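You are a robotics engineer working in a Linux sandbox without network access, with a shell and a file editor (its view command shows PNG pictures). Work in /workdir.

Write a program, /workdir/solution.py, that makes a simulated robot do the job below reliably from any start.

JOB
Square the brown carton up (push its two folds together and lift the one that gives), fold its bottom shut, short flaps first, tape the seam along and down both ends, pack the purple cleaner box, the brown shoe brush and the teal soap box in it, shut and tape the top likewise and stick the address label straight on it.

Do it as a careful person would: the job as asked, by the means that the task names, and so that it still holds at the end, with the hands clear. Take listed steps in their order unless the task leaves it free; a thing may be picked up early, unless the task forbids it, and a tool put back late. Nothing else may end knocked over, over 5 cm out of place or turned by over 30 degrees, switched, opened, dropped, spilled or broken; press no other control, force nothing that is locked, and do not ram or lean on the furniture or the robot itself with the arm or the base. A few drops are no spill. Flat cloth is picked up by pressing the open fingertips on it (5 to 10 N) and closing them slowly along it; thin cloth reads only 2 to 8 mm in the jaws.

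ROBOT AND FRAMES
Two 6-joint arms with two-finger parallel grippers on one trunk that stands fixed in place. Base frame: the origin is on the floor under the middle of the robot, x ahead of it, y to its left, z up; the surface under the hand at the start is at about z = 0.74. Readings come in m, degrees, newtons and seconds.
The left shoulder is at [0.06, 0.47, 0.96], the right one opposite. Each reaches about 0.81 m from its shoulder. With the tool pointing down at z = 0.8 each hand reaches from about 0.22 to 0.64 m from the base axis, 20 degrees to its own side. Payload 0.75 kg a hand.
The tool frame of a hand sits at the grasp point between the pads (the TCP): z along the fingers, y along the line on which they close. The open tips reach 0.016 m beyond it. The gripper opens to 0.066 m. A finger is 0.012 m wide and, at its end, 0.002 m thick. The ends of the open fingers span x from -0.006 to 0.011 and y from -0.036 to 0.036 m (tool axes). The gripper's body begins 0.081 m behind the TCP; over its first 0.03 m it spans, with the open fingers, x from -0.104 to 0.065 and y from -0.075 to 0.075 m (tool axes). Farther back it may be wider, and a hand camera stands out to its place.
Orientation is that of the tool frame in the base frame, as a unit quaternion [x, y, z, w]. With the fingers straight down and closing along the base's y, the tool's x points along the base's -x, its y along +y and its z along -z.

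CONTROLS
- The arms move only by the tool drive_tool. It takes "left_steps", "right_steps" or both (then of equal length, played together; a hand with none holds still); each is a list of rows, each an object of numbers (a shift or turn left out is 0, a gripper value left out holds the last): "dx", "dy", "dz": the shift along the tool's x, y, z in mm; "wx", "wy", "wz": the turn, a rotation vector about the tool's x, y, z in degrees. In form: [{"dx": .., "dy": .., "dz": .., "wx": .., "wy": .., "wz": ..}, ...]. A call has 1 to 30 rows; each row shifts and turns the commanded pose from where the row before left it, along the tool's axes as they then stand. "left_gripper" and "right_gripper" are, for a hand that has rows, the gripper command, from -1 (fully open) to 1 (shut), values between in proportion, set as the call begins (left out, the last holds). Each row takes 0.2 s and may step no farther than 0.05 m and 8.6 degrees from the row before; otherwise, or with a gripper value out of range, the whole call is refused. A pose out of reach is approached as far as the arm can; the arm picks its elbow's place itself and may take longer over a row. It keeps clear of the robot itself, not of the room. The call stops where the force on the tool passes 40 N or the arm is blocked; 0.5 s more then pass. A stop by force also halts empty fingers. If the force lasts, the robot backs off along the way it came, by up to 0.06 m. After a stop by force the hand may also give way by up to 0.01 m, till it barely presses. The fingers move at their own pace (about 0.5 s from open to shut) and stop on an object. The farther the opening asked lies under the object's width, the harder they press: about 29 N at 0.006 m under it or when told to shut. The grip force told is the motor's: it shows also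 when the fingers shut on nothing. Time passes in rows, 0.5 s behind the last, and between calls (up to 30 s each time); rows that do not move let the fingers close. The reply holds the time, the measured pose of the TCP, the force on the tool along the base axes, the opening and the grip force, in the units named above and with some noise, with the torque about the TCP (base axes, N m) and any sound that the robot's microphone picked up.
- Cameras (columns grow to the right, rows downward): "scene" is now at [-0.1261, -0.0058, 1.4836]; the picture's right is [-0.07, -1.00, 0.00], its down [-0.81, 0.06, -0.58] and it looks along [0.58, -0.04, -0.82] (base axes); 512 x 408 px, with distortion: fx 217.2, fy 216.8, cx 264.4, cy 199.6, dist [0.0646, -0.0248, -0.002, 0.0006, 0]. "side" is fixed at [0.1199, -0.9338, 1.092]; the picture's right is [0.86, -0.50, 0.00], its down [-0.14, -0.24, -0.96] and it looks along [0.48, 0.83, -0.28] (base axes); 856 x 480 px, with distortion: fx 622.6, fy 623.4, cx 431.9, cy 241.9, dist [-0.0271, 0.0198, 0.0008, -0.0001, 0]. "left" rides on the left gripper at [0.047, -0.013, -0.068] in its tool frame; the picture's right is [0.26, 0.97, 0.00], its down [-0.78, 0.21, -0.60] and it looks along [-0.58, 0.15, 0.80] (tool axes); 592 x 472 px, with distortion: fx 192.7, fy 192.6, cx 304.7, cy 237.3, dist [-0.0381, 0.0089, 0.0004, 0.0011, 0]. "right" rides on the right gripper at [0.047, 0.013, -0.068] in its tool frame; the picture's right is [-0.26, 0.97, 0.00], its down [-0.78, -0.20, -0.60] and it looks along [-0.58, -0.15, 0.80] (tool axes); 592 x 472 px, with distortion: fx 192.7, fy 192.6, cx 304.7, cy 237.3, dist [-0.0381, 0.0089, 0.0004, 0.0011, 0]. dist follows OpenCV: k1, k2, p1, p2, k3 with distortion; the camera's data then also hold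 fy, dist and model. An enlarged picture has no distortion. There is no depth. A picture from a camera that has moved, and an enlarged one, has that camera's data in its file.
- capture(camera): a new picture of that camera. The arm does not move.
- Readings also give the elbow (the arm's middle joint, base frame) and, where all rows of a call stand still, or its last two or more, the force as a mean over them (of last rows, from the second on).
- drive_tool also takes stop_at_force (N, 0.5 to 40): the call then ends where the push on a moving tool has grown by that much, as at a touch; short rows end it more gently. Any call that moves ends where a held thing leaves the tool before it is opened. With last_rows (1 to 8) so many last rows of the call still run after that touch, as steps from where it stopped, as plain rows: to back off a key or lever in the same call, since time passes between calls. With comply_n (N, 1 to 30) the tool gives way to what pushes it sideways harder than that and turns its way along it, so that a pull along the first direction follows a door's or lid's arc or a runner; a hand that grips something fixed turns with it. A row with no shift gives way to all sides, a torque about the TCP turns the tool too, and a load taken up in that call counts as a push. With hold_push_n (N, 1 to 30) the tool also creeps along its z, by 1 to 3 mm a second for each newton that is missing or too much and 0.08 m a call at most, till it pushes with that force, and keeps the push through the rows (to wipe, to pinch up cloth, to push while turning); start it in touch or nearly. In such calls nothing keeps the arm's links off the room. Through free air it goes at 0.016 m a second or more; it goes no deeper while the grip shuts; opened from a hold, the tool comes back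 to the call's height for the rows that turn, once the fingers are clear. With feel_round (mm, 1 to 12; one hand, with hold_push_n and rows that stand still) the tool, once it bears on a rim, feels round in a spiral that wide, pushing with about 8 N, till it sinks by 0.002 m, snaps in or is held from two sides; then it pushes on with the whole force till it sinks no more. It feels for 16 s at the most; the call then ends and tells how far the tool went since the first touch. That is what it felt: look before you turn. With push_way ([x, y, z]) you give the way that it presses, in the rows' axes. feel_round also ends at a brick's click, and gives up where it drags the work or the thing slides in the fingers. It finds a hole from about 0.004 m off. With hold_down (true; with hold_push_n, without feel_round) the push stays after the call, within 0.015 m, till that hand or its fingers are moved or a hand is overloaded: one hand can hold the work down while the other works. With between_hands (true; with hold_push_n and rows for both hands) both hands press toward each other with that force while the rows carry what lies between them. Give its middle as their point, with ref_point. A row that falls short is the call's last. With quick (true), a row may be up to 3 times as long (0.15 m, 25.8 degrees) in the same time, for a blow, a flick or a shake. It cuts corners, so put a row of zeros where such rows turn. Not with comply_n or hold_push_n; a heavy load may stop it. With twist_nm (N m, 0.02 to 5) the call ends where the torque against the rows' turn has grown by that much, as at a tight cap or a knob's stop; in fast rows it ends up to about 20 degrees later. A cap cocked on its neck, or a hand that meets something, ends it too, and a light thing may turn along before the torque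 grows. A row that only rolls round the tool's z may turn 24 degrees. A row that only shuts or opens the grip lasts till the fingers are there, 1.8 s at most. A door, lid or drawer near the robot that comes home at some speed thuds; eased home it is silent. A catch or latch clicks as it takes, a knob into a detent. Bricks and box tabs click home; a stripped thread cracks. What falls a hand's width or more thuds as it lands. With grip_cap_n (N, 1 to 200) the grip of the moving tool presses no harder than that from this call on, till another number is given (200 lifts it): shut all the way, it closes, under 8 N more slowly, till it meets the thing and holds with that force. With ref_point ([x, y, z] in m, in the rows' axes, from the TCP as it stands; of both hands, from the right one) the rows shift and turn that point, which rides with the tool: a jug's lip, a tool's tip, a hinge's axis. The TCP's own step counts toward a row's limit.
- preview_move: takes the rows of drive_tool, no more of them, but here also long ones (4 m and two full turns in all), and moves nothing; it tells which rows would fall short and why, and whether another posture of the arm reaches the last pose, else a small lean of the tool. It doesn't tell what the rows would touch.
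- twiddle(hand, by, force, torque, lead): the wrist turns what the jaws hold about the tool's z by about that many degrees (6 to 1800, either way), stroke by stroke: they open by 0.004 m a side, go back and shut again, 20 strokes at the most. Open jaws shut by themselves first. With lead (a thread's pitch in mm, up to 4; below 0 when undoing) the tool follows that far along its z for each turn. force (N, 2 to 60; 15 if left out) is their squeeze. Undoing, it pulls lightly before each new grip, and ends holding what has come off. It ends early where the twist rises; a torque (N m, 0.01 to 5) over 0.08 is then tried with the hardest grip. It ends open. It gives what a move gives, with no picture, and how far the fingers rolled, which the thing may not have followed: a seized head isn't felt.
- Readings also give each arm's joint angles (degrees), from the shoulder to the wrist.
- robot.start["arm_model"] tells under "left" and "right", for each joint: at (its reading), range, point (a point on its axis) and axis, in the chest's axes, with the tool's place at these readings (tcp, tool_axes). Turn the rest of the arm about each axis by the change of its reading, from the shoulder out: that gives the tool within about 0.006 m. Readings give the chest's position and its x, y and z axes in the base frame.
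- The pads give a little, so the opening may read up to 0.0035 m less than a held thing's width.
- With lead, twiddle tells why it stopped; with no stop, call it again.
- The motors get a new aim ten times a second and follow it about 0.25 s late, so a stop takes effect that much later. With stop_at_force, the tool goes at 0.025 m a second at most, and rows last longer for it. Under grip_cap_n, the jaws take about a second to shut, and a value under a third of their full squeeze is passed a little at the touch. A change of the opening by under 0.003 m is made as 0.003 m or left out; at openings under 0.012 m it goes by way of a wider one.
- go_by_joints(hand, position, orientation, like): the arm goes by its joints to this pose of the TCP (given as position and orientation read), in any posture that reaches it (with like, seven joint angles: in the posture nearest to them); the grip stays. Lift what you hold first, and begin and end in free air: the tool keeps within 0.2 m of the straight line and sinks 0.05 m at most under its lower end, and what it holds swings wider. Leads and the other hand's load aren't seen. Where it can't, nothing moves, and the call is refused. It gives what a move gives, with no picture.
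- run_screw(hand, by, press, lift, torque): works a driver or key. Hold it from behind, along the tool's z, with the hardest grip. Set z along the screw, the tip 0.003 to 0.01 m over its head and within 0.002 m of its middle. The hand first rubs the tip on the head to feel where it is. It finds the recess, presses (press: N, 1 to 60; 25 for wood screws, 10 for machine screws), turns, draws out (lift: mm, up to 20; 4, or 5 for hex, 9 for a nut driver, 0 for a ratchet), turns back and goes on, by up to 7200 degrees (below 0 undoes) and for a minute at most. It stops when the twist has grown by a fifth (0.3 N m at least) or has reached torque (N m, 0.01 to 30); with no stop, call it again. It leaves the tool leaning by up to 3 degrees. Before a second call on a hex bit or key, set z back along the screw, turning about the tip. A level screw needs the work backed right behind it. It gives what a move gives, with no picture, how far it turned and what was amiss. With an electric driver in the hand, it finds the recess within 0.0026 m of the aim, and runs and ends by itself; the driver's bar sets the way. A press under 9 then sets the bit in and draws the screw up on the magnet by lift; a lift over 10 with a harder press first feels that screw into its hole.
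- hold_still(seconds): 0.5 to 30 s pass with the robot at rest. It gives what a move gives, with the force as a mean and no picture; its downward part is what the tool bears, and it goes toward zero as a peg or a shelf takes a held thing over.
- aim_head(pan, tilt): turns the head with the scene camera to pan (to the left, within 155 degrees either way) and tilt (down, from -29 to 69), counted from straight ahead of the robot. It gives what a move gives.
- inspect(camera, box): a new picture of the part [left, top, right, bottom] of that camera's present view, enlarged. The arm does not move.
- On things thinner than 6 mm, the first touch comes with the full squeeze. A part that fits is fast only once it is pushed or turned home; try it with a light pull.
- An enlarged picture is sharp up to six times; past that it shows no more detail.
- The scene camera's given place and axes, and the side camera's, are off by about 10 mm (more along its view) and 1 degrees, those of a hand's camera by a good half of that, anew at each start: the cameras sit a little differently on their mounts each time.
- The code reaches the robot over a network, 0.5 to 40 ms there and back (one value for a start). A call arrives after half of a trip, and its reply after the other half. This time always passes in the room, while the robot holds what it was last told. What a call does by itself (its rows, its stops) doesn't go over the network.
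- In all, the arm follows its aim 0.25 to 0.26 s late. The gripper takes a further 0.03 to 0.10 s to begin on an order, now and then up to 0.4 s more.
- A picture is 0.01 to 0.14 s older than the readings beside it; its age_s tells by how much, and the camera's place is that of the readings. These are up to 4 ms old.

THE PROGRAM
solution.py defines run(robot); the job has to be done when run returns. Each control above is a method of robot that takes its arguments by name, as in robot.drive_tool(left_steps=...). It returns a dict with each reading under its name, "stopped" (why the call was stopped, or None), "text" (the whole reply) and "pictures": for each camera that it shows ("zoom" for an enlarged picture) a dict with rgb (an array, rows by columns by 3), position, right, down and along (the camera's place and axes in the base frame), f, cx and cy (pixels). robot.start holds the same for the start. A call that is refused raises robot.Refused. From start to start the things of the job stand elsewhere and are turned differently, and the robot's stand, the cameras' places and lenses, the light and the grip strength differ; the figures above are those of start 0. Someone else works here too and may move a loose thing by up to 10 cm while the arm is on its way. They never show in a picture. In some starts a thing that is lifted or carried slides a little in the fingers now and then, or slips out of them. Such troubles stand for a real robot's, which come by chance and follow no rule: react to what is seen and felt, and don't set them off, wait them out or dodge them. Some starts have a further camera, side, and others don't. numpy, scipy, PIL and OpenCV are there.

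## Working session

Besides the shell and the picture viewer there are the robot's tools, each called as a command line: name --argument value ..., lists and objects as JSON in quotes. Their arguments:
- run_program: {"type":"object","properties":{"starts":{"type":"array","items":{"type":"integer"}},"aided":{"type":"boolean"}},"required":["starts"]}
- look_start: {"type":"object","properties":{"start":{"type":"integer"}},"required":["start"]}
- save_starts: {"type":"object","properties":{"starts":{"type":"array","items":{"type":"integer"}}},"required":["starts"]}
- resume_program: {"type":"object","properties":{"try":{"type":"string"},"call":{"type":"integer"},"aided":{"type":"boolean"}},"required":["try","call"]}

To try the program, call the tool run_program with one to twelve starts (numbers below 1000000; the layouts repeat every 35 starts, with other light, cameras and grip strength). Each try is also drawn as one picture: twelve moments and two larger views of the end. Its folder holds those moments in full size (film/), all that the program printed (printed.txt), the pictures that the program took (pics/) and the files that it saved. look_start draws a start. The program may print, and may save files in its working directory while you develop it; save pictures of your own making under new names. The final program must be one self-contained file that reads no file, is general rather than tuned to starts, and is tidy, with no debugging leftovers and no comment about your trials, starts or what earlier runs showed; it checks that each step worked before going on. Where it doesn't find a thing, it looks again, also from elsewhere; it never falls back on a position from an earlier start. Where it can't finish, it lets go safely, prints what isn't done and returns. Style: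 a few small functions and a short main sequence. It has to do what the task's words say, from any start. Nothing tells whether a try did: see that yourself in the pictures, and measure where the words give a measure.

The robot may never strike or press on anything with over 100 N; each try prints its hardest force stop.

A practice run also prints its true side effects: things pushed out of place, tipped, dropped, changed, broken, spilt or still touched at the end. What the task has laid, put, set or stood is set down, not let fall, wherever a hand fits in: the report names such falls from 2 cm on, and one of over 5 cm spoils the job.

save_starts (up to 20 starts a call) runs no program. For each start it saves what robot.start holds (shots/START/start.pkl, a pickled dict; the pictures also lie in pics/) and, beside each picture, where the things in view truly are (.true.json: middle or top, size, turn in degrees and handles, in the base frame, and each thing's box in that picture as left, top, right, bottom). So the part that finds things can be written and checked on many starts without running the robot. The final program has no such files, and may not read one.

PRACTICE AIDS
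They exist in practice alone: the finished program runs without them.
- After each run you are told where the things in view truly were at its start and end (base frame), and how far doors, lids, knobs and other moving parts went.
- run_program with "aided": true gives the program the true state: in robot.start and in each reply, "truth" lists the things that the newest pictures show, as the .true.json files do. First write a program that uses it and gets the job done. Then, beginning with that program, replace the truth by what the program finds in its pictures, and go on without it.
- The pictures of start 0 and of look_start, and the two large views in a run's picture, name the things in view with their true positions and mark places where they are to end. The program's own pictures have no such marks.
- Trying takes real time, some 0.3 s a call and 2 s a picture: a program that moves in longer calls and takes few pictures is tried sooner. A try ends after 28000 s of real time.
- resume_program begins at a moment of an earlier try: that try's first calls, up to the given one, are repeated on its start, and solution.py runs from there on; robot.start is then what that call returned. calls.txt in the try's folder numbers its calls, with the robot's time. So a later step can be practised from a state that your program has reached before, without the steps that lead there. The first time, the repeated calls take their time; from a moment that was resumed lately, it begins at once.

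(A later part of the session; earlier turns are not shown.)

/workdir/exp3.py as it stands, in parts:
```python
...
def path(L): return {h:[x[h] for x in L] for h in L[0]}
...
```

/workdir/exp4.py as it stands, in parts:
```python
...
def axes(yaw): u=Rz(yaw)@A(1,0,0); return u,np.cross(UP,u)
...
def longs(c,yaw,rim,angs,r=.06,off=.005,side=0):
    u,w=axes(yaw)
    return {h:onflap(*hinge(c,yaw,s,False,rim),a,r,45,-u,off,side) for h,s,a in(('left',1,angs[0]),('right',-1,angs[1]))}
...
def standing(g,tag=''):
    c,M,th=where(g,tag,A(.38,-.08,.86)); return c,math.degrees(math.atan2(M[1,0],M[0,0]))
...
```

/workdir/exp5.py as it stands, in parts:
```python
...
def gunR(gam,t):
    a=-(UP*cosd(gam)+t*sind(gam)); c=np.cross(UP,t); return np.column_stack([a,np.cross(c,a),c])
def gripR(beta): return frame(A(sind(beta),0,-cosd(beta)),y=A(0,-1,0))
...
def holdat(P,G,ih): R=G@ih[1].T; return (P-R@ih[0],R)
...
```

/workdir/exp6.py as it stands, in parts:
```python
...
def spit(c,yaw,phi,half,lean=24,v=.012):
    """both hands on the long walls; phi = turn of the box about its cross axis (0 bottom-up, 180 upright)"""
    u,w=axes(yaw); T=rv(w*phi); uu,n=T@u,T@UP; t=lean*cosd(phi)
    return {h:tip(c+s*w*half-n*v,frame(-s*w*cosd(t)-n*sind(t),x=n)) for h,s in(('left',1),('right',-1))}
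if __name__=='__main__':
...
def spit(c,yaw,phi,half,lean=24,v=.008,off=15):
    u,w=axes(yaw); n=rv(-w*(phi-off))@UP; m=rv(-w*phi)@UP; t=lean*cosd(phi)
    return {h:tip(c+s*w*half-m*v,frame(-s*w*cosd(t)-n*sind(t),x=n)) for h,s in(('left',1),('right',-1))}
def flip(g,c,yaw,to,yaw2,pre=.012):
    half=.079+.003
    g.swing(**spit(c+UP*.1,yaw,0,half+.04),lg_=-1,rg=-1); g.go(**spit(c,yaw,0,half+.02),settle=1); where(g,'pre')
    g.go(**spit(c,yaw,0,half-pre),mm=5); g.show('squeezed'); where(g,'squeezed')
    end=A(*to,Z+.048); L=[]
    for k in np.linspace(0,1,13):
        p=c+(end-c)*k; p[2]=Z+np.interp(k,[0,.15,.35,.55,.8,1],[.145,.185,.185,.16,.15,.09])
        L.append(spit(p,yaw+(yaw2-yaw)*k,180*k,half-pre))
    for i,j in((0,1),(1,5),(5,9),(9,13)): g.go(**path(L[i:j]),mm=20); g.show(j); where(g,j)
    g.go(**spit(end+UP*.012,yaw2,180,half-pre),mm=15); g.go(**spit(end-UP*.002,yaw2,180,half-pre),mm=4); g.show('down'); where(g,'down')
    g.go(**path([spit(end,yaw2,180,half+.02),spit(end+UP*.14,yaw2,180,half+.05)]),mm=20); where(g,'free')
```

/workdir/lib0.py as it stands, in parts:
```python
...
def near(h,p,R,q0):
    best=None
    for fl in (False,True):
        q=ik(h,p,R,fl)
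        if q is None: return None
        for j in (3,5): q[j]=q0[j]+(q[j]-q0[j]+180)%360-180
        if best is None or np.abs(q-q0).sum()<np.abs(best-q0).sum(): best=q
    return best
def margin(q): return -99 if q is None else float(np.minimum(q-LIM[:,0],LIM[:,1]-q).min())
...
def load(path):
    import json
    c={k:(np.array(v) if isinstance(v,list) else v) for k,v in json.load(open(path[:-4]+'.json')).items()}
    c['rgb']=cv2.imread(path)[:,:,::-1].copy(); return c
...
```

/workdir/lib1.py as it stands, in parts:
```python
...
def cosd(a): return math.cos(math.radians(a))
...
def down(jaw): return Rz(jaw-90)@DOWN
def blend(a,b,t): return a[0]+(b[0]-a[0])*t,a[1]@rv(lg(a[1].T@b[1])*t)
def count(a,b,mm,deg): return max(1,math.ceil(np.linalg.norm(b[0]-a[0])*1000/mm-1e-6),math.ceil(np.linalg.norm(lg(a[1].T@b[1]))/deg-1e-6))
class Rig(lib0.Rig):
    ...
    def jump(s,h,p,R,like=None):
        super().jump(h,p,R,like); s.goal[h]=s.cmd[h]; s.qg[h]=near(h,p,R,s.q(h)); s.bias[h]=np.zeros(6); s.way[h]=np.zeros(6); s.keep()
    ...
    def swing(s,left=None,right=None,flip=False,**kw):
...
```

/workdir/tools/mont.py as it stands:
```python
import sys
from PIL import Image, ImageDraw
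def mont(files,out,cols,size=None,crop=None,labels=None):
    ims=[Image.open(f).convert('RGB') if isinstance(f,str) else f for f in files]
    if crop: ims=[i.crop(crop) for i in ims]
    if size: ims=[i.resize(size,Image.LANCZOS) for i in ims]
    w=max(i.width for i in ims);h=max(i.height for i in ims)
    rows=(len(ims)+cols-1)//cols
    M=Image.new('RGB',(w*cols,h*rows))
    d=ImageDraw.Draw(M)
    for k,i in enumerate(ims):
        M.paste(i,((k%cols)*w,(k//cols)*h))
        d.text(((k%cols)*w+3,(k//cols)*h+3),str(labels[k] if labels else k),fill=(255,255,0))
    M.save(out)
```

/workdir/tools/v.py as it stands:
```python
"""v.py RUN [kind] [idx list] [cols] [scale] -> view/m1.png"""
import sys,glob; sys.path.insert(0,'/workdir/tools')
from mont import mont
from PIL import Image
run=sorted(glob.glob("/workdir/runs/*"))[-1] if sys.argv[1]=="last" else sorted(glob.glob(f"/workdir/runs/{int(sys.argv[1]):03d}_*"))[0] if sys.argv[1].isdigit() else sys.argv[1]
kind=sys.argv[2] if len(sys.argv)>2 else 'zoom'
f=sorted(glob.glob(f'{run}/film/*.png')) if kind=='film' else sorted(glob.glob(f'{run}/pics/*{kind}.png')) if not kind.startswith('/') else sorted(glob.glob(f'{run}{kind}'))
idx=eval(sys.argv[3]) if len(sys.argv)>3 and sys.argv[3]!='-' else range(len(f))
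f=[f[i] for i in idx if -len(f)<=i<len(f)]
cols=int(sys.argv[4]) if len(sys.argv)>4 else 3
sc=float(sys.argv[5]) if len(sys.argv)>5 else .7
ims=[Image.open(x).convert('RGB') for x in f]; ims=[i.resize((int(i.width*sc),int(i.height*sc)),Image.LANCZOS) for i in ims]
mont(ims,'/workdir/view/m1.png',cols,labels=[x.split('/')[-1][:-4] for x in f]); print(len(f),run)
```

resume_program --try "050_start5" --call 273 --aided true

```text
start 5: the program ran to its end; ended at 338 s after 14 calls; force stops 0; side effects: none; picture: runs/051_start5/film.png
truly, at the start (base frame, m): brown carton middle [0.474, -0.001, 0.742], turned -88.0 degrees; purple cleaner box middle [0.288, 0.168, 0.761], turned -93.0 degrees; brown carton inside top [0.434, -0.002, 0.818], turned -88.0 degrees; brown shoe brush middle [0.436, 0.203, 0.756], turned -80.0 degrees; teal soap box middle [0.297, 0.042, 0.754], turned -168.0 degrees; address label middle [0.595, 0.175, 0.815], turned -94.0 degrees; brown carton front bottom flap middle [0.39, -0.003, 0.742], turned to 0.0 degrees (shut 90.0, open 0.0); brown carton back bottom flap middle [0.394, -0.153, 0.751], turned to 0.0 degrees (shut 90.0, open 0.0); brown carton left bottom flap middle [0.393, 0.032, 0.748], turned to 0.0 degrees (shut 90.0, open 0.0); brown carton left wall middle [0.473, 0.034, 0.748], turned to 2.0 degrees (shut 90.0, open 0.0); brown carton back wall middle [0.478, -0.151, 0.751], turned to 178.0 degrees (shut 90.0, open 0.0); label feeder middle [0.633, 0.172, 0.777], turned -94.0 degrees; brown carton left top flap middle [0.553, 0.036, 0.748], turned to 0.0 degrees (shut 90.0, open 0.0); brown carton front top flap middle [0.557, 0.001, 0.742], turned to 0.0 degrees (shut 90.0, open 0.0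); brown carton back top flap middle [0.561, -0.149, 0.751], turned to 0.0 degrees (shut 90.0, open 0.0); folded teal t-shirt middle [0.428, 0.513, 0.771], turned -89.0 degrees
truly, at the end (base frame, m): brown carton middle [0.353, -0.167, 0.861], turned -30.0 degrees; purple cleaner box middle [0.309, 0.352, 0.761], turned 179.0 degrees; brown carton inside top [0.391, -0.101, 0.901], turned -30.0 degrees; brown shoe brush middle [0.449, 0.349, 0.756], turned 1.0 degrees; teal soap box middle [0.568, 0.348, 0.754], turned -179.0 degrees; address label middle [0.595, 0.175, 0.815], turned -94.0 degrees; brown carton front bottom flap middle [0.372, -0.134, 0.907], turned to 90.5 degrees (shut 90.0, open 0.0); brown carton back bottom flap middle [0.406, -0.065, 0.907], turned to 90.3 degrees (shut 90.0, open 0.0); brown carton back wall middle [0.425, -0.032, 0.861], turned to 88.3 degrees (shut 90.0, open 0.0); brown carton right bottom flap middle [0.453, -0.137, 0.899], turned to 96.2 degrees (shut 90.0, open 0.0); brown carton left bottom flap middle [0.326, -0.062, 0.899], turned to 95.7 degrees (shut 90.0, open 0.0); brown carton front top flap middle [0.354, -0.167, 0.778], turned to 0.9 degrees (shut 90.0, open 0.0); brown carton right wall middle [0.487, -0.155, 0.861], turned to 91.7 degrees (shut 90.0, open 0.0); brown carton left wall middle [0.292, -0.044, 0.861], turned to 91.7 degrees (shut 90.0, open 0.0); brown carton back top flap middle [0.425, -0.032, 0.778], turned to 0.9 degrees (shut 90.0, open 0.0); brown carton left top flap middle [0.292, -0.044, 0.782], turned to 0.0 degrees (shut 90.0, open 0.0)
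truly, parts that move: brown carton front bottom flap turns from 90 (shut) to 0 (open) degrees: 0 at the start, 0 to 90.5 on the way, 90.5 at the end; brown carton back bottom flap turns from 90 (shut) to 0 (open) degrees: 0 at the start, 0 to 90.5 on the way, 90.3 at the end; brown carton left bottom flap turns from 90 (shut) to 0 (open) degrees: 0 at the start, 0 to 95.7 on the way, 95.7 at the end; brown carton left wall turns from 90 (shut) to 0 (open) degrees: 2 at the start, 2 to 91.7 on the way, 91.7 at the end; brown carton back wall turns from 90 (shut) to 0 (open) degrees: 178 at the start, 88.3 to 178 on the way, 88.3 at the end; brown carton left top flap turns from 90 (shut) to 0 (open) degrees: 0 at the start, 0 to 0 on the way, 0 at the end; brown carton front top flap turns from 90 (shut) to 0 (open) degrees: 0 at the start, 0 to 0.9 on the way, 0.9 at the end; brown carton back top flap turns from 90 (shut) to 0 (open) degrees: 0 at the start, 0 to 0.9 on the way, 0.9 at the end
state from /workdir/runs/050_start5/rig.pkl
[313.1s] start c [ 0.389 -0.1    0.861] u [ 0.868 -0.496 -0.001] v [-0.     0.001 -1.   ] th 91.7 | bb90 bt1 fb90 lb96 lt0 rb96
     roller [ 0.306 -0.252  1.001] a [ 0.215 -0.133 -0.967] c [-0.5   -0.866  0.008] | in tool [0.192 0.068 0.079] beta 23.3 skew 9.8
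    above roller [ 0.562 -0.417  0.768] a [ 0.986 -0.019 -0.167] c [0.167 0.014 0.986] | in tool [0.182 0.054 0.109] beta 32.9 skew 4.4
    down roller [ 0.571 -0.415  0.769] a [ 1.    -0.029 -0.01 ] c [0.01  0.001 1.   ] | in tool [0.199 0.051 0.083] beta 25.0 skew 4.6
[322.0s]  l [0.478 0.035 0.999] e[-1  4 19] F[10 -7 -1] w0.0658 r [ 0.353 -0.375  0.762] e[5 4 2] F[-8 -3  6] w0.0217
[{'name': 'red tape gun', 'centre': [0.431, -0.36, 0.769], 'size': [0.307, 0.125, 0.058], 'yaw': -1.0, 'tilt': 0, 'foot_top_z': [0.74, 0.798], 'handles': [[0.337, -0.376, 0.769]]}]
HALT IK left way 0 row 2/3 [32.833 68.764 35.652 66.748 87.493 91.734] [0.448 0.001 0.859]
```

```bash
cd /workdir
cat > tools/scan1.py <<'E'
import sys; sys.path.insert(0,'/workdir')
from exp6 import *
def chain(h,L,flip=False,q0=None):
    q=ik(h,*L[0],flip); m=margin(q); s5=99
    if q is None: return -99,0
    for a,b in zip(L,L[1:]):
        n=count(a,b,20,6)
        for i in range(n):
            q=near(h,*blend(a,b,(i+1)/n),q)
            if q is None: return -99,0
            m=min(m,margin(q),q[2]-11.3-15); s5=min(s5,abs(q[4]))
    return m,s5
def ihs(beta,sk=4.5,d=.20):
    Gt=gripR(beta).T@Rz(0); return (Gt@(ROLLER-A(.1415-d,-.0176,0)),Gt)
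def tape(c,yaw,top,beta):
    u,w=axes(yaw); c=A(*c,top); ih=ihs(beta); H=lambda a,z,gam:holdat(c+u*a+UP*z,gunR(gam,-u),ih)
    return [H(.05,.08,0),H(.16,.06,-8),H(.15,-.035,-8),H(.09,-.035,-8),H(.116,.026,-3),H(.1,0,0),H(-.1,0,0),H(-.1,.01,70),H(-.135,0,70),H(-.1,-.01,70),H(-.19,0,30),H(-.2,.1,10)]
if __name__=='__main__':
  for top in(.909,.836):
    for yaw in(10,0,-10,-20,-30,-40,-55,-70):
        print(top,yaw,'  '.join('|'+' '.join('%3d/%2d'%min((chain('right',tape((x,y),yaw,top,b)) for b in(24,32)),key=lambda t:t[0]) for y in(.04,0,-.04,-.08)) for x in(.35,.40,.45)))
E
python tools/scan1.py
```

```text
0.909 10 |-99/ 0 -99/ 0 -99/ 0 -99/ 0  |-99/ 0 -99/ 0 -99/ 0 -99/ 0  |-99/ 0 -99/ 0 -99/ 0 -99/ 0
0.909 0 |-99/ 0 -99/ 0 -99/ 0 -99/ 0  |-99/ 0 -99/ 0 -99/ 0 -99/ 0  |-99/ 0 -99/ 0 -99/ 0 -99/ 0
0.909 -10 |-99/ 0 -99/ 0 -99/ 0 -99/ 0  |-99/ 0 -99/ 0 -99/ 0 -99/ 0  |-99/ 0 -99/ 0 -99/ 0 -99/ 0
0.909 -20 |-99/ 0   7/21  18/19  25/18  |-99/ 0 -99/ 0 -99/ 0 -99/ 0  |-99/ 0 -99/ 0 -99/ 0 -99/ 0
0.909 -30 |  7/26  23/24  31/23  38/22  | -7/29  11/25  20/23  26/21  |-99/ 0 -99/ 0 -99/ 0 -99/ 0
0.909 -40 |-99/ 0 -99/ 0  14/23  25/22  |-99/ 0 -99/ 0  17/24  27/23  |-99/ 0 -99/ 0  18/26  27/24
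0.909 -55 |-99/ 0 -99/ 0 -99/ 0 -99/ 0  |-99/ 0 -99/ 0 -99/ 0 -99/ 0  |-99/ 0 -99/ 0 -99/ 0 -99/ 0
0.909 -70 |-99/ 0 -99/ 0 -99/ 0 -99/ 0  |-99/ 0 -99/ 0 -99/ 0 -99/ 0  |-99/ 0 -99/ 0 -99/ 0 -99/ 0
0.836 10 |-99/ 0 -99/ 0 -99/ 0 -99/ 0  |-99/ 0 -99/ 0 -99/ 0 -99/ 0  |-99/ 0 -99/ 0 -99/ 0 -99/ 0
0.836 0 |-99/ 0 -99/ 0 -99/ 0 -239/ 2  |-99/ 0 -99/ 0 -99/ 0 -99/ 0  |-99/ 0 -99/ 0 -99/ 0 -99/ 0
0.836 -10 |-171/ 7 -171/10 -175/12 -180/13  |-99/ 0 -99/ 0 -99/ 0 -219/ 6  |-99/ 0 -99/ 0 -99/ 0 -99/ 0
0.836 -20 | 20/11 -142/ 4 -140/ 6 -140/ 9  |-99/ 0 -156/ 5 -157/ 8 -160/11  |-99/ 0 -99/ 0 -99/ 0 -190/10
0.836 -30 |  6/13 -137/ 2 -130/ 4 -126/ 5  |  9/16  19/13 -136/ 3 -135/ 6  |-99/ 0   4/13 -148/ 3 -148/ 6
0.836 -40 |-99/ 0 -156/ 2 -143/ 4 -135/ 5  |-99/ 0 -99/ 0 -141/ 2 -133/ 3  |-99/ 0 -10/15  13/13 -134/ 2
0.836 -55 |-99/ 0 -99/ 0 -99/ 0 -99/ 0  |-99/ 0 -99/ 0 -99/ 0 -163/ 4  |-99/ 0 -99/ 0 -99/ 0 -163/ 2
0.836 -70 |-99/ 0 -99/ 0 -99/ 0 -99/ 0  |-99/ 0 -99/ 0 -99/ 0 -99/ 0  |-99/ 0 -99/ 0 -99/ 0 -99/ 0
```

```bash
cd /workdir; cat > tools/scan2.py <<'E'
import sys; sys.path.insert(0,'/workdir'); sys.path.insert(0,'/workdir/tools')
from scan1 import *
def reach(h,L): return max(np.linalg.norm(p-R[:,2]*.2-SH[h]) for p,R in L)
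def AB(c,yaw,top,beta,d):
    u,w=axes(yaw); c=A(*c,top); ih=ihs(beta,d=d); H=lambda a,z,gam:holdat(c+u*a+UP*z,gunR(gam,-u),ih)
    return [H(.145,-.025,-5),H(.09,-.025,-5),H(.116,.026,0),H(.1,0,0),H(-.1,0,0)],[H(-.1,.025,68),H(-.14,0,68),H(-.1,-.015,68)]
for x in(.33,.38,.43):
  print('x',x)
  for yaw in(-15,-22,-29,-36,-43):
    s=''
    for y in(0,-.04,-.08,-.12):
        r=[];q=[]
        for top in(.909,.836):
          for b,d in((24,.205),(32,.19)):
            a,bb=AB((x,y),yaw,top,b,d); r.append((reach('right',a),reach('right',bb)))
            q.append((chain('right',a),max(chain('right',bb,f) for f in(0,1))))
        r=np.max(r,0); q=np.min(np.array(q),0)
        u,w=axes(yaw); c=A(x,y,.861)
        rl=reach('left',[spit(c,yaw,0,.1)['left']]); rf=reach('left',[longs(c,yaw,.907,(a,a))['left'] for a in(-18,90)])
        s+=' | %3d %3d %3d/%2d %3d/%2d L%3d %3d'%(r[0]*1000,r[1]*1000,*q[0],*q[1],rl*1000,rf*1000)
    print(yaw,s)
E
python tools/scan2.py
```

```text
x 0.33
-15  | 538 450  39/11  36/56 L414 451 | 520 414  42/14  41/59 L434 479 | 505 378  46/17  45/61 L456 509 | 493 344  45/21  43/64 L481 540
-22  | 508 500  22/ 2  28/60 L451 469 | 491 463  38/ 5  34/62 L470 497 | 476 427  50/ 8  39/64 L492 526 | 465 392  45/11  44/67 L516 557
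-29  | 486 549 -87/ 1  19/64 L487 490 | 467 512 -68/ 3  26/66 L506 516 | 450 475 -45/ 4  32/67 L528 545 | 437 438  -6/ 4  37/69 L552 575
-36  | 467 596 -96/ 2   4/69 L523 519 | 447 558 -88/ 3  17/70 L543 540 | 430 521 -81/ 4  24/71 L564 564 | 416 483 -74/ 4  31/72 L588 594
-43  | 473 642 -102/ 2 -99/ 0 L558 548 | 441 603 -96/ 3  -4/74 L578 570 | 412 565 -91/ 4  15/75 L600 594 | 397 527 -87/ 4  23/76 L624 619
x 0.38
-15  | 578 434  26/17  38/51 L459 487 | 561 397  33/20  43/53 L477 513 | 547 360  37/23  48/55 L498 541 | 536 324  39/27  40/57 L520 571
-22  | 548 486  36/ 7  30/55 L496 506 | 532 448  40/10  36/57 L513 532 | 518 410  43/14  41/59 L534 559 | 508 373  45/18  46/61 L556 588
-29  | 520 536  43/ 0  22/59 L532 530 | 503 498  10/ 2  28/61 L550 551 | 489 460  40/ 5  34/62 L570 578 | 479 422  51/ 9  40/64 L592 607
-36  | 499 585  49/ 0   9/64 L568 560 | 481 546 -85/ 2  19/65 L586 580 | 465 508 -66/ 3  27/66 L606 602 | 453 470 -35/ 4  33/67 L628 626
-43  | 487 633  54/ 1 -99/ 0 L602 589 | 461 594 -96/ 2   7/70 L621 609 | 445 555 -88/ 3  18/70 L642 632 | 432 516 -79/ 4  25/71 L664 656
x 0.43
-15  | 619 424 -99/ 0  39/46 L505 526 | 604 386  10/26  44/47 L522 550 | 591 348  20/29  44/49 L540 576 | 581 310  26/33  38/50 L561 604
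-22  | 589 476  18/13  32/50 L542 545 | 574 437  27/16  38/51 L558 569 | 562 399  33/20  43/53 L577 594 | 552 361  35/23  47/54 L597 622
-29  | 559 528  31/ 4  23/54 L578 573 | 545 489  37/ 6  30/56 L594 591 | 532 450  40/10  36/57 L613 614 | 523 411  42/14  41/58 L633 641
-36  | 535 578  40/ 2  12/59 L613 602 | 517 539  43/ 0  21/60 L630 621 | 503 500   6/ 2  28/61 L649 642 | 494 461  44/ 5  34/62 L670 664
-43  | 514 628  46/ 2 -99/ 0 L647 631 | 497 588  49/ 1   9/65 L665 650 | 482 549 -86/ 2  19/65 L684 671 | 469 509 -65/ 3  26/65 L706 694
```

```bash
cd /workdir; cat tools/layouts.py | head -12; python - <<'E'
import sys; sys.path.insert(0,'tools')
import json,glob,pickle
for s in range(35):
    T={}
    for f in sorted(glob.glob(f'shots/{s}/pics/*.true.json')):
        for t in json.load(open(f))['things']: T[t['name']]=t
    o=''
    for n in('label feeder','brown carton','red tape gun','purple cleaner box','brown shoe brush','teal soap box'):
        t=T.get(n); o+=' |'+(' %3.0f %3.0f %4.0f'%(t['centre'][0]*100,t['centre'][1]*100,t['yaw']) if t else ' '*13)
    r=pickle.load(open(f'shots/{s}/start.pkl','rb'))
    print('%2d'%s,o,'side' in r['pictures'])
E
```

```text
import json,glob,sys,math,numpy as np,cv2
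def things(s):
    T={}
    for f in glob.glob(f'/workdir/shots/{s}/pics/*.true.json'):
        for t in json.load(open(f))['things']: T[t['name']]=t
    return T
def rect(c,yaw,a0,a1,b0,b1):
    a=np.array([math.cos(math.radians(yaw)),math.sin(math.radians(yaw))]); b=np.array([-a[1],a[0]])
    return np.array([c[:2]+a*x+b*y for x,y in((a0,b0),(a1,b0),(a1,b1),(a0,b1))])
if __name__=='__main__':
    S=240; W,H=int(1.1*S),int(.62*S); out=np.full((H*7,W*5,3),255,np.uint8)
    for s in range(35):
 0  |              |  52 -20  -77 |  47 -58   11 |  28  -6  -85 |  36  10  -15 |  40  -3  -51 True
 1  |  60  18  -77 |  45  -5  -87 |              |  30  18  -91 |  37  18  -89 |  46  20  -96 True
 2  |  56  16  -93 |              |              |  30  14   95 |  37  12  -86 |  45  15  -88 True
 3  |  58   5  -80 |  42 -17  -69 |              |  29   4  -91 |  38   3  -91 |  46   3   -2 True
 4  |  59   4 -108 |  44 -17  -88 |              |  29   5  -88 |  44   5 -116 |  40  19  155 True
 5  |  63  17  -94 |  47  -0  -88 |              |  29  17  -93 |  44  20  -80 |  30   4 -168 True
 6  |              |  50 -12  -90 |              |  42   8   90 |  49  11  -91 |  56  10  -94 True
 7  |  60  12  -86 |  43 -10  -79 |  42 -43   11 |  29  14  -81 |  41  17  -98 |  48   8  -77 True
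 8  |  59  18  -75 |  46  -9 -116 |              |  31  15  -91 |  38  13  -94 |  45  20  -84 True
 9  |  58   5  -74 |  38 -15  -82 |  45 -52   14 |  28  10  -88 |  36   5  -84 |  46   9  -87 True
10  |  57   8  -90 |              |  45 -53   10 |  32  17  -95 |  44  17    1 |  45   7  -95 True
11  |  60  20  -79 |  43  -6 -101 |              |  33  15   82 |  44  27  158 |  44  14 -132 True
12  |  62  13  -90 |  49 -10  -90 |              |  34  14 -111 |  43  13  -93 |  50  12  -95 True
13  |              |  43 -14  -74 |              |  34   4 -155 |  34  17   56 |  45   7  -89 True
14  |              |  43 -29 -112 |  48 -59   20 |  31  -5  -78 |  38  -4  -90 |  47   2  163 True
15  |  61  19  -85 |  44  -6  -97 |              |  28   6   91 |  37  14   71 |  46  15   84 True
16  |  57   3  -90 |  44 -20  -90 |  45 -58   10 |  30   0  100 |  42  13  122 |  40   1   82 True
17  |  58  14  -87 |  45  -9  -89 |  49 -43   13 |  32  14  -77 |  46  23   70 |  46  11 -114 True
18  |              |  40 -12  -82 |              |  29  10  -81 |  37   8  -92 |  46  18   92 True
19  |  57   3  -90 |  44 -20  -90 |              |  38   3  180 |  42  -4  171 |  44  13  -14 True
20  |  59   6  -73 |              |              |  33  -7   64 |  34  10  -93 |  45   1  104 True
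21  |  58  13 -108 |  42  -6 -104 |              |  28  13   86 |  44  23  113 |  43  11  -93 True
22  |              |  42 -25  -94 |              |  32  -4  -96 |  45  -6  -54 |  45   8   78 True
23  |  58   8 -110 |  44 -16 -123 |              |  29   6   94 |  36   9  -84 |  45   9  -95 True
24  |  62  13  -90 |              |              |  36  14  -88 |  42   9   91 |  50  15   94 True
25  |  57   8  -90 |              |              |  34  17   64 |  38   4  -77 |  46  18 -155 True
26  |  62  15 -111 |              |              |  34  15   82 |  41  11   89 |  49  12  -96 True
27  |  60  19  -78 |  43  -1 -108 |              |  31  20  -75 |  43  25   -6 |  48  17   97 True
28  |              |              |              |  32  11   95 |  41  12  126 |  50   7   90 True
29  |  60   3  -89 |              |  48 -50   14 |  36  -5 -115 |  60  13    1 |  45   8  -83 True
30  |              |  44 -20  -90 |  45 -58   10 |  31   4  -88 |  38   3  -93 |  45   2  -95 True
31  |  64   3 -107 |  49 -23 -102 |              |  34   5  -85 |  46   8  149 |  44  -4  -79 True
32  |              |  47 -23  -80 |              |  36   0  -83 |  50  11   62 |  48  -3   96 True
33  |  57   8  -90 |  45 -13 -105 |              |  28  15   89 |  38  14  -79 |  45   7  -95 True
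34  |  60  -2  -88 |  40 -14  -84 |  43 -52   18 |  30   9  -78 |  40  10  -91 |  47   5  -91 True
```

```bash
cd /workdir
python - <<'E'
s=open('exp6.py').read()
s=s.replace("t=lean*cosd(phi)\n    return {h:tip(c+s*w*half-m*v","t=np.interp(phi,[0,90,180],[38,0,-lean])\n    return {h:tip(c+s*w*half-m*v")
s=s.replace("p=c+(end-c)*k; p[2]=Z+np.interp(k,[0,.15","m=min(1,k*2.5); p=c+(end-c)*m; p[2]=Z+np.interp(k,[0,.15").replace("L.append(spit(p,yaw+(yaw2-yaw)*k,180*k","L.append(spit(p,yaw+(yaw2-yaw)*m,180*k")
s=s.replace("    g.swing(**spit(c+UP*.1,yaw,0,half+.04)","    for h in SH: g.jump(h,*g.at(h))\n    g.swing(**spit(c+UP*.1,yaw,0,half+.03)")
open('exp6.py','w').write(s)
E
python - <<'E'
from exp6 import *
c=A(.389,-.1,.861)
for hf in(.112,.102,.07): print({h:ik(h,*P) for h,P in spit(c,-30,0,hf).items()})
E
cat > solution.py <<'E'
import sys
sys.path.insert(0,'/workdir')
from exp6 import *
@guard
def run(robot):
    g=Rig(robot); c,yaw=standing(g,'start')
    flip(g,c,yaw,(.38,-.05),-16)
E
```

```text
{'left': None, 'right': array([ 26.468,   8.672, 143.799, 112.003,  37.789,  50.99 ])}
{'left': None, 'right': array([ 27.726,   9.657, 142.064, 112.498,  36.96 ,  51.766])}
{'left': None, 'right': array([ 31.235,  12.885, 136.274, 113.199,  34.37 ,  54.661])}
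```

```bash
cd /workdir; tail -8 runs/051*/calls.txt
```

```text
280 319.6 s capture
281 322.0 s drive_tool
282 322.0 s capture
283 323.3 s drive_tool
284 325.5 s drive_tool
285 325.5 s capture
286 332.1 s drive_tool
287 338.0 s drive_tool
```

```bash
cd /workdir; python - <<'E'
s=open('exp6.py').read()
s=s.replace("[38,0,-lean]","[lean,0,-lean]").replace("    for h in SH: g.jump(h,*g.at(h))\n","")
open('exp6.py','w').write(s)
E
cat > solution.py <<'E'
import sys
sys.path.insert(0,'/workdir')
from exp6 import *
@guard
def run(robot):
    g=Rig(robot); c,yaw=standing(g,'start')
    P=lambda c,yaw,hf:spit(c,yaw,0,hf,lean=35,v=.036,off=0)['right']
    g.jump('left',A(.4,.2,1.0),down(30)); g.swing(right=P(c+UP*.1,yaw,.12),rg=-1); g.go(right=P(c,yaw,.1))
    to=A(.40,-.055,.861)
    g.go(right=[P(c+(to-c)*k,yaw+(-14-yaw)*k,.083) for k in(0,.25,.5,.75,1)],mm=8); g.go(right=P(to,-14,.12))
    c,yaw=standing(g,'pushed')
    flip(g,c,yaw,(.38,-.05),-16)
E
```

```text
(no output)
```

resume_program --try "051_start5" --call 285 --aided true

```text
start 5: the program ran to its end; ended at 362 s after 21 calls; force stops 1, the hardest at 40 N; side effects: pk carton is still touched; picture: runs/052_start5/film.png
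truly, at the start (base frame, m): brown carton middle [0.474, -0.001, 0.742], turned -88.0 degrees; purple cleaner box middle [0.288, 0.168, 0.761], turned -93.0 degrees; brown carton inside top [0.434, -0.002, 0.818], turned -88.0 degrees; brown shoe brush middle [0.436, 0.203, 0.756], turned -80.0 degrees; teal soap box middle [0.297, 0.042, 0.754], turned -168.0 degrees; address label middle [0.595, 0.175, 0.815], turned -94.0 degrees; brown carton front bottom flap middle [0.39, -0.003, 0.742], turned to 0.0 degrees (shut 90.0, open 0.0); brown carton back bottom flap middle [0.394, -0.153, 0.751], turned to 0.0 degrees (shut 90.0, open 0.0); brown carton left bottom flap middle [0.393, 0.032, 0.748], turned to 0.0 degrees (shut 90.0, open 0.0); brown carton left wall middle [0.473, 0.034, 0.748], turned to 2.0 degrees (shut 90.0, open 0.0); brown carton back wall middle [0.478, -0.151, 0.751], turned to 178.0 degrees (shut 90.0, open 0.0); label feeder middle [0.633, 0.172, 0.777], turned -94.0 degrees; brown carton left top flap middle [0.553, 0.036, 0.748], turned to 0.0 degrees (shut 90.0, open 0.0); brown carton front top flap middle [0.557, 0.001, 0.742], turned to 0.0 degrees (shut 90.0, open 0.0); brown carton back top flap middle [0.561, -0.149, 0.751], turned to 0.0 degrees (shut 90.0, open 0.0); folded teal t-shirt middle [0.428, 0.513, 0.771], turned -89.0 degrees
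truly, at the end (base frame, m): brown carton middle [0.405, -0.135, 0.861], turned -15.0 degrees; purple cleaner box middle [0.309, 0.352, 0.761], turned 179.0 degrees; brown carton inside top [0.425, -0.061, 0.901], turned -15.0 degrees; brown shoe brush middle [0.449, 0.349, 0.756], turned 1.0 degrees; teal soap box middle [0.568, 0.348, 0.754], turned -179.0 degrees; address label middle [0.595, 0.175, 0.815], turned -94.0 degrees; brown carton back wall middle [0.44, 0.015, 0.862], turned to 88.3 degrees (shut 90.0, open 0.0); brown carton back bottom flap middle [0.43, -0.022, 0.907], turned to 90.3 degrees (shut 90.0, open 0.0); brown carton front bottom flap middle [0.415, -0.098, 0.907], turned to 90.5 degrees (shut 90.0, open 0.0); brown carton left bottom flap middle [0.351, -0.04, 0.9], turned to 95.2 degrees (shut 90.0, open 0.0); brown carton left wall middle [0.314, -0.032, 0.861], turned to 91.7 degrees (shut 90.0, open 0.0); brown carton right bottom flap middle [0.494, -0.08, 0.899], turned to 96.1 degrees (shut 90.0, open 0.0); brown carton back top flap middle [0.44, 0.015, 0.778], turned to -0.2 degrees (shut 90.0, open 0.0); brown carton front top flap middle [0.406, -0.133, 0.778], turned to 2.5 degrees (shut 90.0, open 0.0); brown carton right wall middle [0.531, -0.088, 0.862], turned to 91.7 degrees (shut 90.0, open 0.0); brown carton left top flap middle [0.314, -0.032, 0.781], turned to 0.0 degrees (shut 90.0, open 0.0)
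truly, parts that move: brown carton front bottom flap turns from 90 (shut) to 0 (open) degrees: 0 at the start, 0 to 90.5 on the way, 90.5 at the end; brown carton back bottom flap turns from 90 (shut) to 0 (open) degrees: 0 at the start, 0 to 90.3 on the way, 90.3 at the end; brown carton left bottom flap turns from 90 (shut) to 0 (open) degrees: 0 at the start, 0 to 95.7 on the way, 95.2 at the end; brown carton left wall turns from 90 (shut) to 0 (open) degrees: 2 at the start, 2 to 91.7 on the way, 91.7 at the end; brown carton back wall turns from 90 (shut) to 0 (open) degrees: 178 at the start, 88.3 to 178 on the way, 88.3 at the end; brown carton left top flap turns from 90 (shut) to 0 (open) degrees: 0 at the start, 0 to 0 on the way, 0 at the end; brown carton front top flap turns from 90 (shut) to 0 (open) degrees: 0 at the start, 0 to 3.3 on the way, 2.5 at the end; brown carton back top flap turns from 90 (shut) to 0 (open) degrees: 0 at the start, -1 to 0.9 on the way, -0.2 at the end
state from /workdir/runs/051_start5/rig.pkl
[325.5s] start c [ 0.389 -0.099  0.861] u [ 0.868 -0.496 -0.   ] v [-0.  0. -1.] th 91.7 | bb90 bt1 fb90 ft1 lb96 rb96
[344.1s] pushed c [ 0.426 -0.046  0.861] u [ 0.95  -0.311  0.   ] v [-0.    -0.001 -1.   ] th 91.7 | bb90 fb90 ft1 lb95 lt0 rb96 rt0
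[353.9s] pre c [ 0.426 -0.046  0.861] u [ 0.95  -0.311  0.001] v [ 0.001 -0.001 -1.   ] th 91.7 | bb90 bt1 fb90 ft1 lb95 rb96 rt0
[356.0s] squeezed l [0.47  0.052 0.857] e[17 19 -3] F[-10  24   4] w0.0655 r [ 0.405 -0.136  0.852] e[ 5 -9 -7] F[-16 -24   7] w0.0658
[356.0s] squeezed c [ 0.428 -0.037  0.861] u [ 0.948 -0.319  0.001] v [ 0.001 -0.    -1.   ] th 91.7 | bb90 bt1 fb90 ft1 lb95 rb96 rt0
[357.2s] 1 l [0.468 0.054 0.882] e[15 20 -1] F[23  4 -6] w0.0655 r [ 0.403 -0.135  0.877] e[ 3 -7 -7] F[  6  -9 -10] w0.0658
[357.2s] 1 c [ 0.428 -0.037  0.861] u [ 0.949 -0.317  0.001] v [ 0.001 -0.    -1.   ] th 91.7 | bb90 bt1 fb90 ft1 lb95 rb96 rt0
[360.3s] 5 l [0.421 0.036 0.926] e[4 5 4] F[5 3 6] w0.0651 r [ 0.371 -0.132  0.935] e[ 2  2 13] F[-2  0 18] w0.0644
[360.3s] 5 c [ 0.418 -0.061  0.861] u [ 0.966 -0.257 -0.001] v [-0.001  0.001 -1.   ] th 91.7 | bb90 bt-1 fb90 ft3 lb95 lt0 rb96
   STOP stopped in row 6 (right hand): the force on the tool passed its limit at 40 N (the readings are from after the stop); the commanded pose is now the measured one
HALT stopped in row 6 (right hand): the force on the tool passed its limit at 40 N (the readings are from after the stop); the commanded pose is now the measured one
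```

```bash
cd /workdir; python tools/v.py 052 zoom "[-5,-4,-3,-2,-1]" 3 1.2
```

```text
5 /workdir/runs/052_start5
```

View /workdir/view/m1.png

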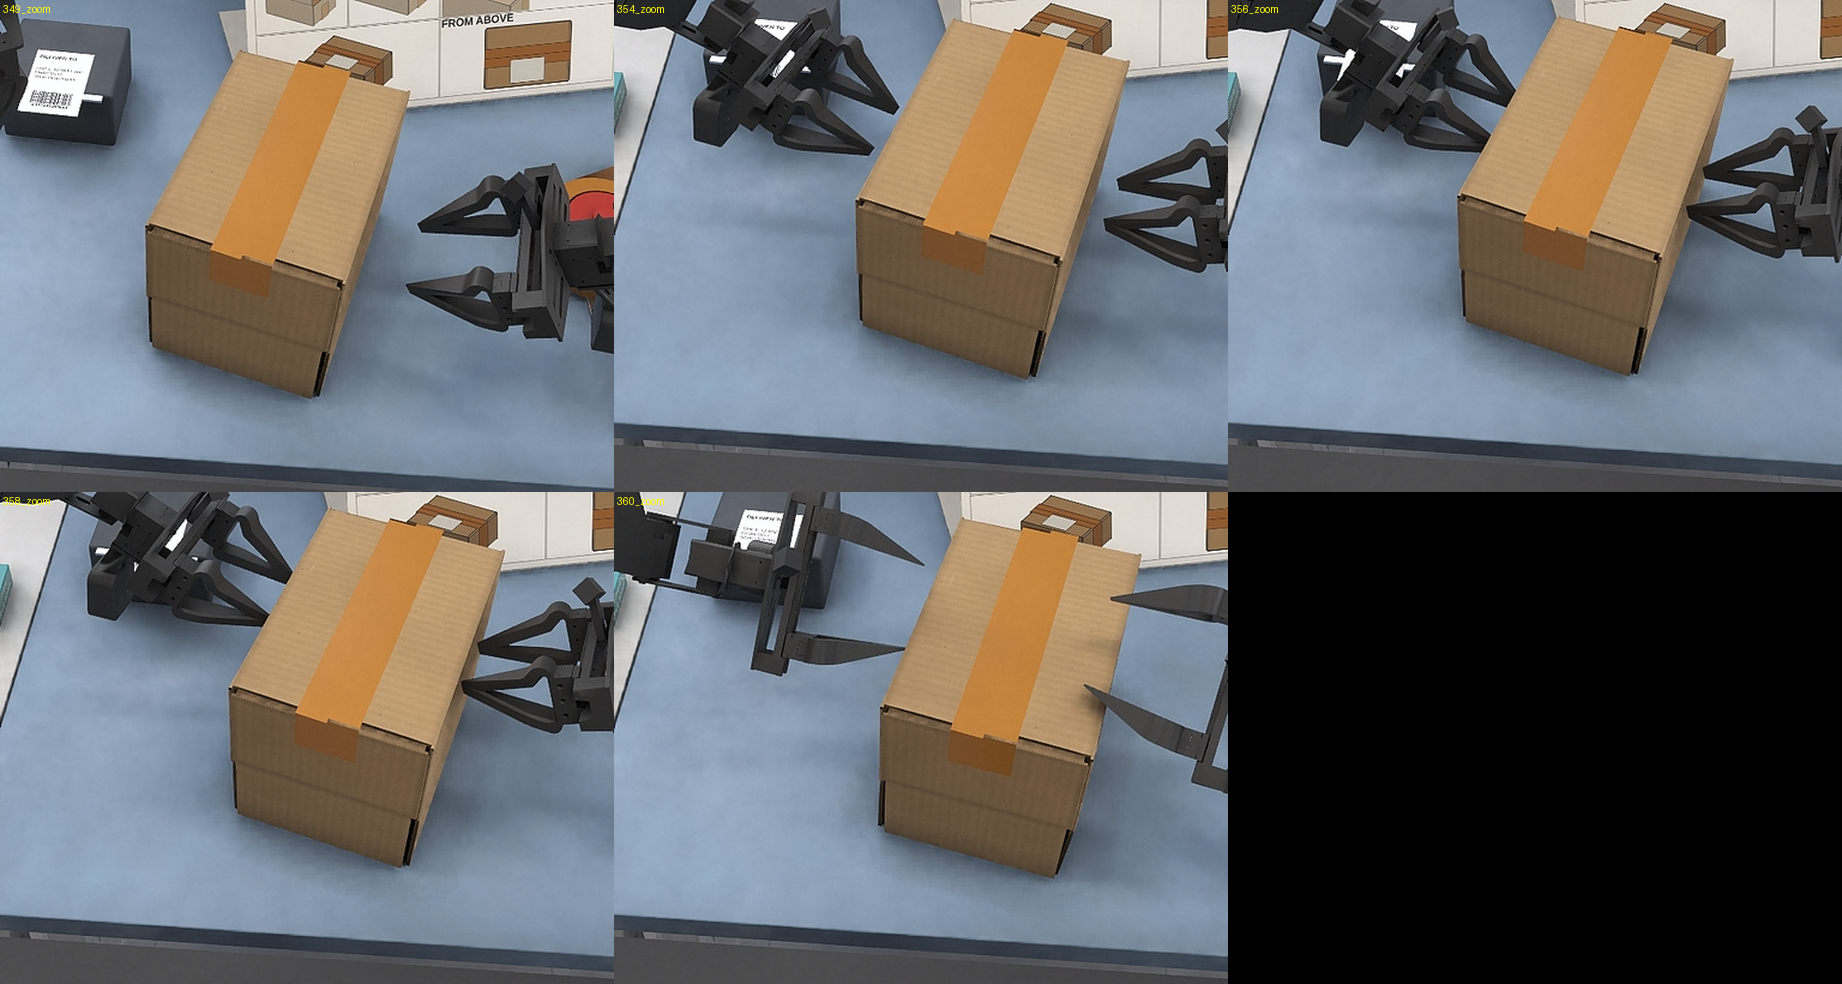

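```bash
cd /workdir; ls runs/017* runs/018* runs/019*; cat runs/017_start5/solution.py 2>/dev/null | head -30; ls tools
```

```text
runs/017_start41:
calls.txt
film
film.png
log.pkl
pics
printed.txt
solution.py

runs/017_start5:
calls.txt
film
film.png
log.pkl
pics
printed.txt
solution.py

runs/017_start77:
calls.txt
film
film.png
log.pkl
pics
printed.txt
solution.py

runs/018_start5:
calls.txt
film
film.png
pics
printed.txt
solution.py

runs/019_start41:
calls.txt
film
film.png
log.pkl
pics
printed.txt
solution.py

runs/019_start5:
calls.txt
film
film.png
log.pkl
pics
printed.txt
solution.py
import sys,pickle
sys.path.insert(0,'/workdir')
from exp1 import *
@guard
def run(robot):
    g=Rig(robot); rng=np.random.default_rng(1); log=[]
    g.go(left=(A(.35,.2,.98),DOWN),right=(A(.35,-.2,.98),DOWN))
    for i in range(70):
        W={}
        for h,s in(('left',1),('right',-1)):
            while 1:
                if i%3==0 or i<2:
                    p=A(rng.uniform(.28,.52),s*rng.uniform(.12,.4),rng.uniform(.9,1.05)); R=rv(A(-s*rng.uniform(-10,55),rng.uniform(-30,20),0))@Rz(rng.uniform(-70,70))@DOWN
                else:
                    k=rng.choice([.005,.015,.04]); p=g.cmd[h][0]+rng.uniform(-k,k,3); R=g.cmd[h][1]@rv(rng.uniform(-k,k,3)*150)
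                q=near(h,p,R,g.q(h))
                if margin(q)>8 and q[4]>15 and q[2]>25 and p[2]>.89 and s*p[1]>.11: break
            W[h]=(p,R)
        before=dict(g.cmd)
        try: g.go(**W)
        except Halt as e: print(e); continue
        a=g.r
        if i%10==0: g.r=robot.hold_still(seconds=1.5)
        log.append(dict(before=before,cmd=dict(g.cmd),r0={k:v for k,v in a.items() if k!='pictures'},r={k:v for k,v in g.r.items() if k!='pictures'}))
    pickle.dump(log,open('log.pkl','wb'))
fric.py
fric2.py
fric3.py
fric4.py
layouts.py
mont.py
scan1.py
scan2.py
summ.py
topv.py
v.py
```

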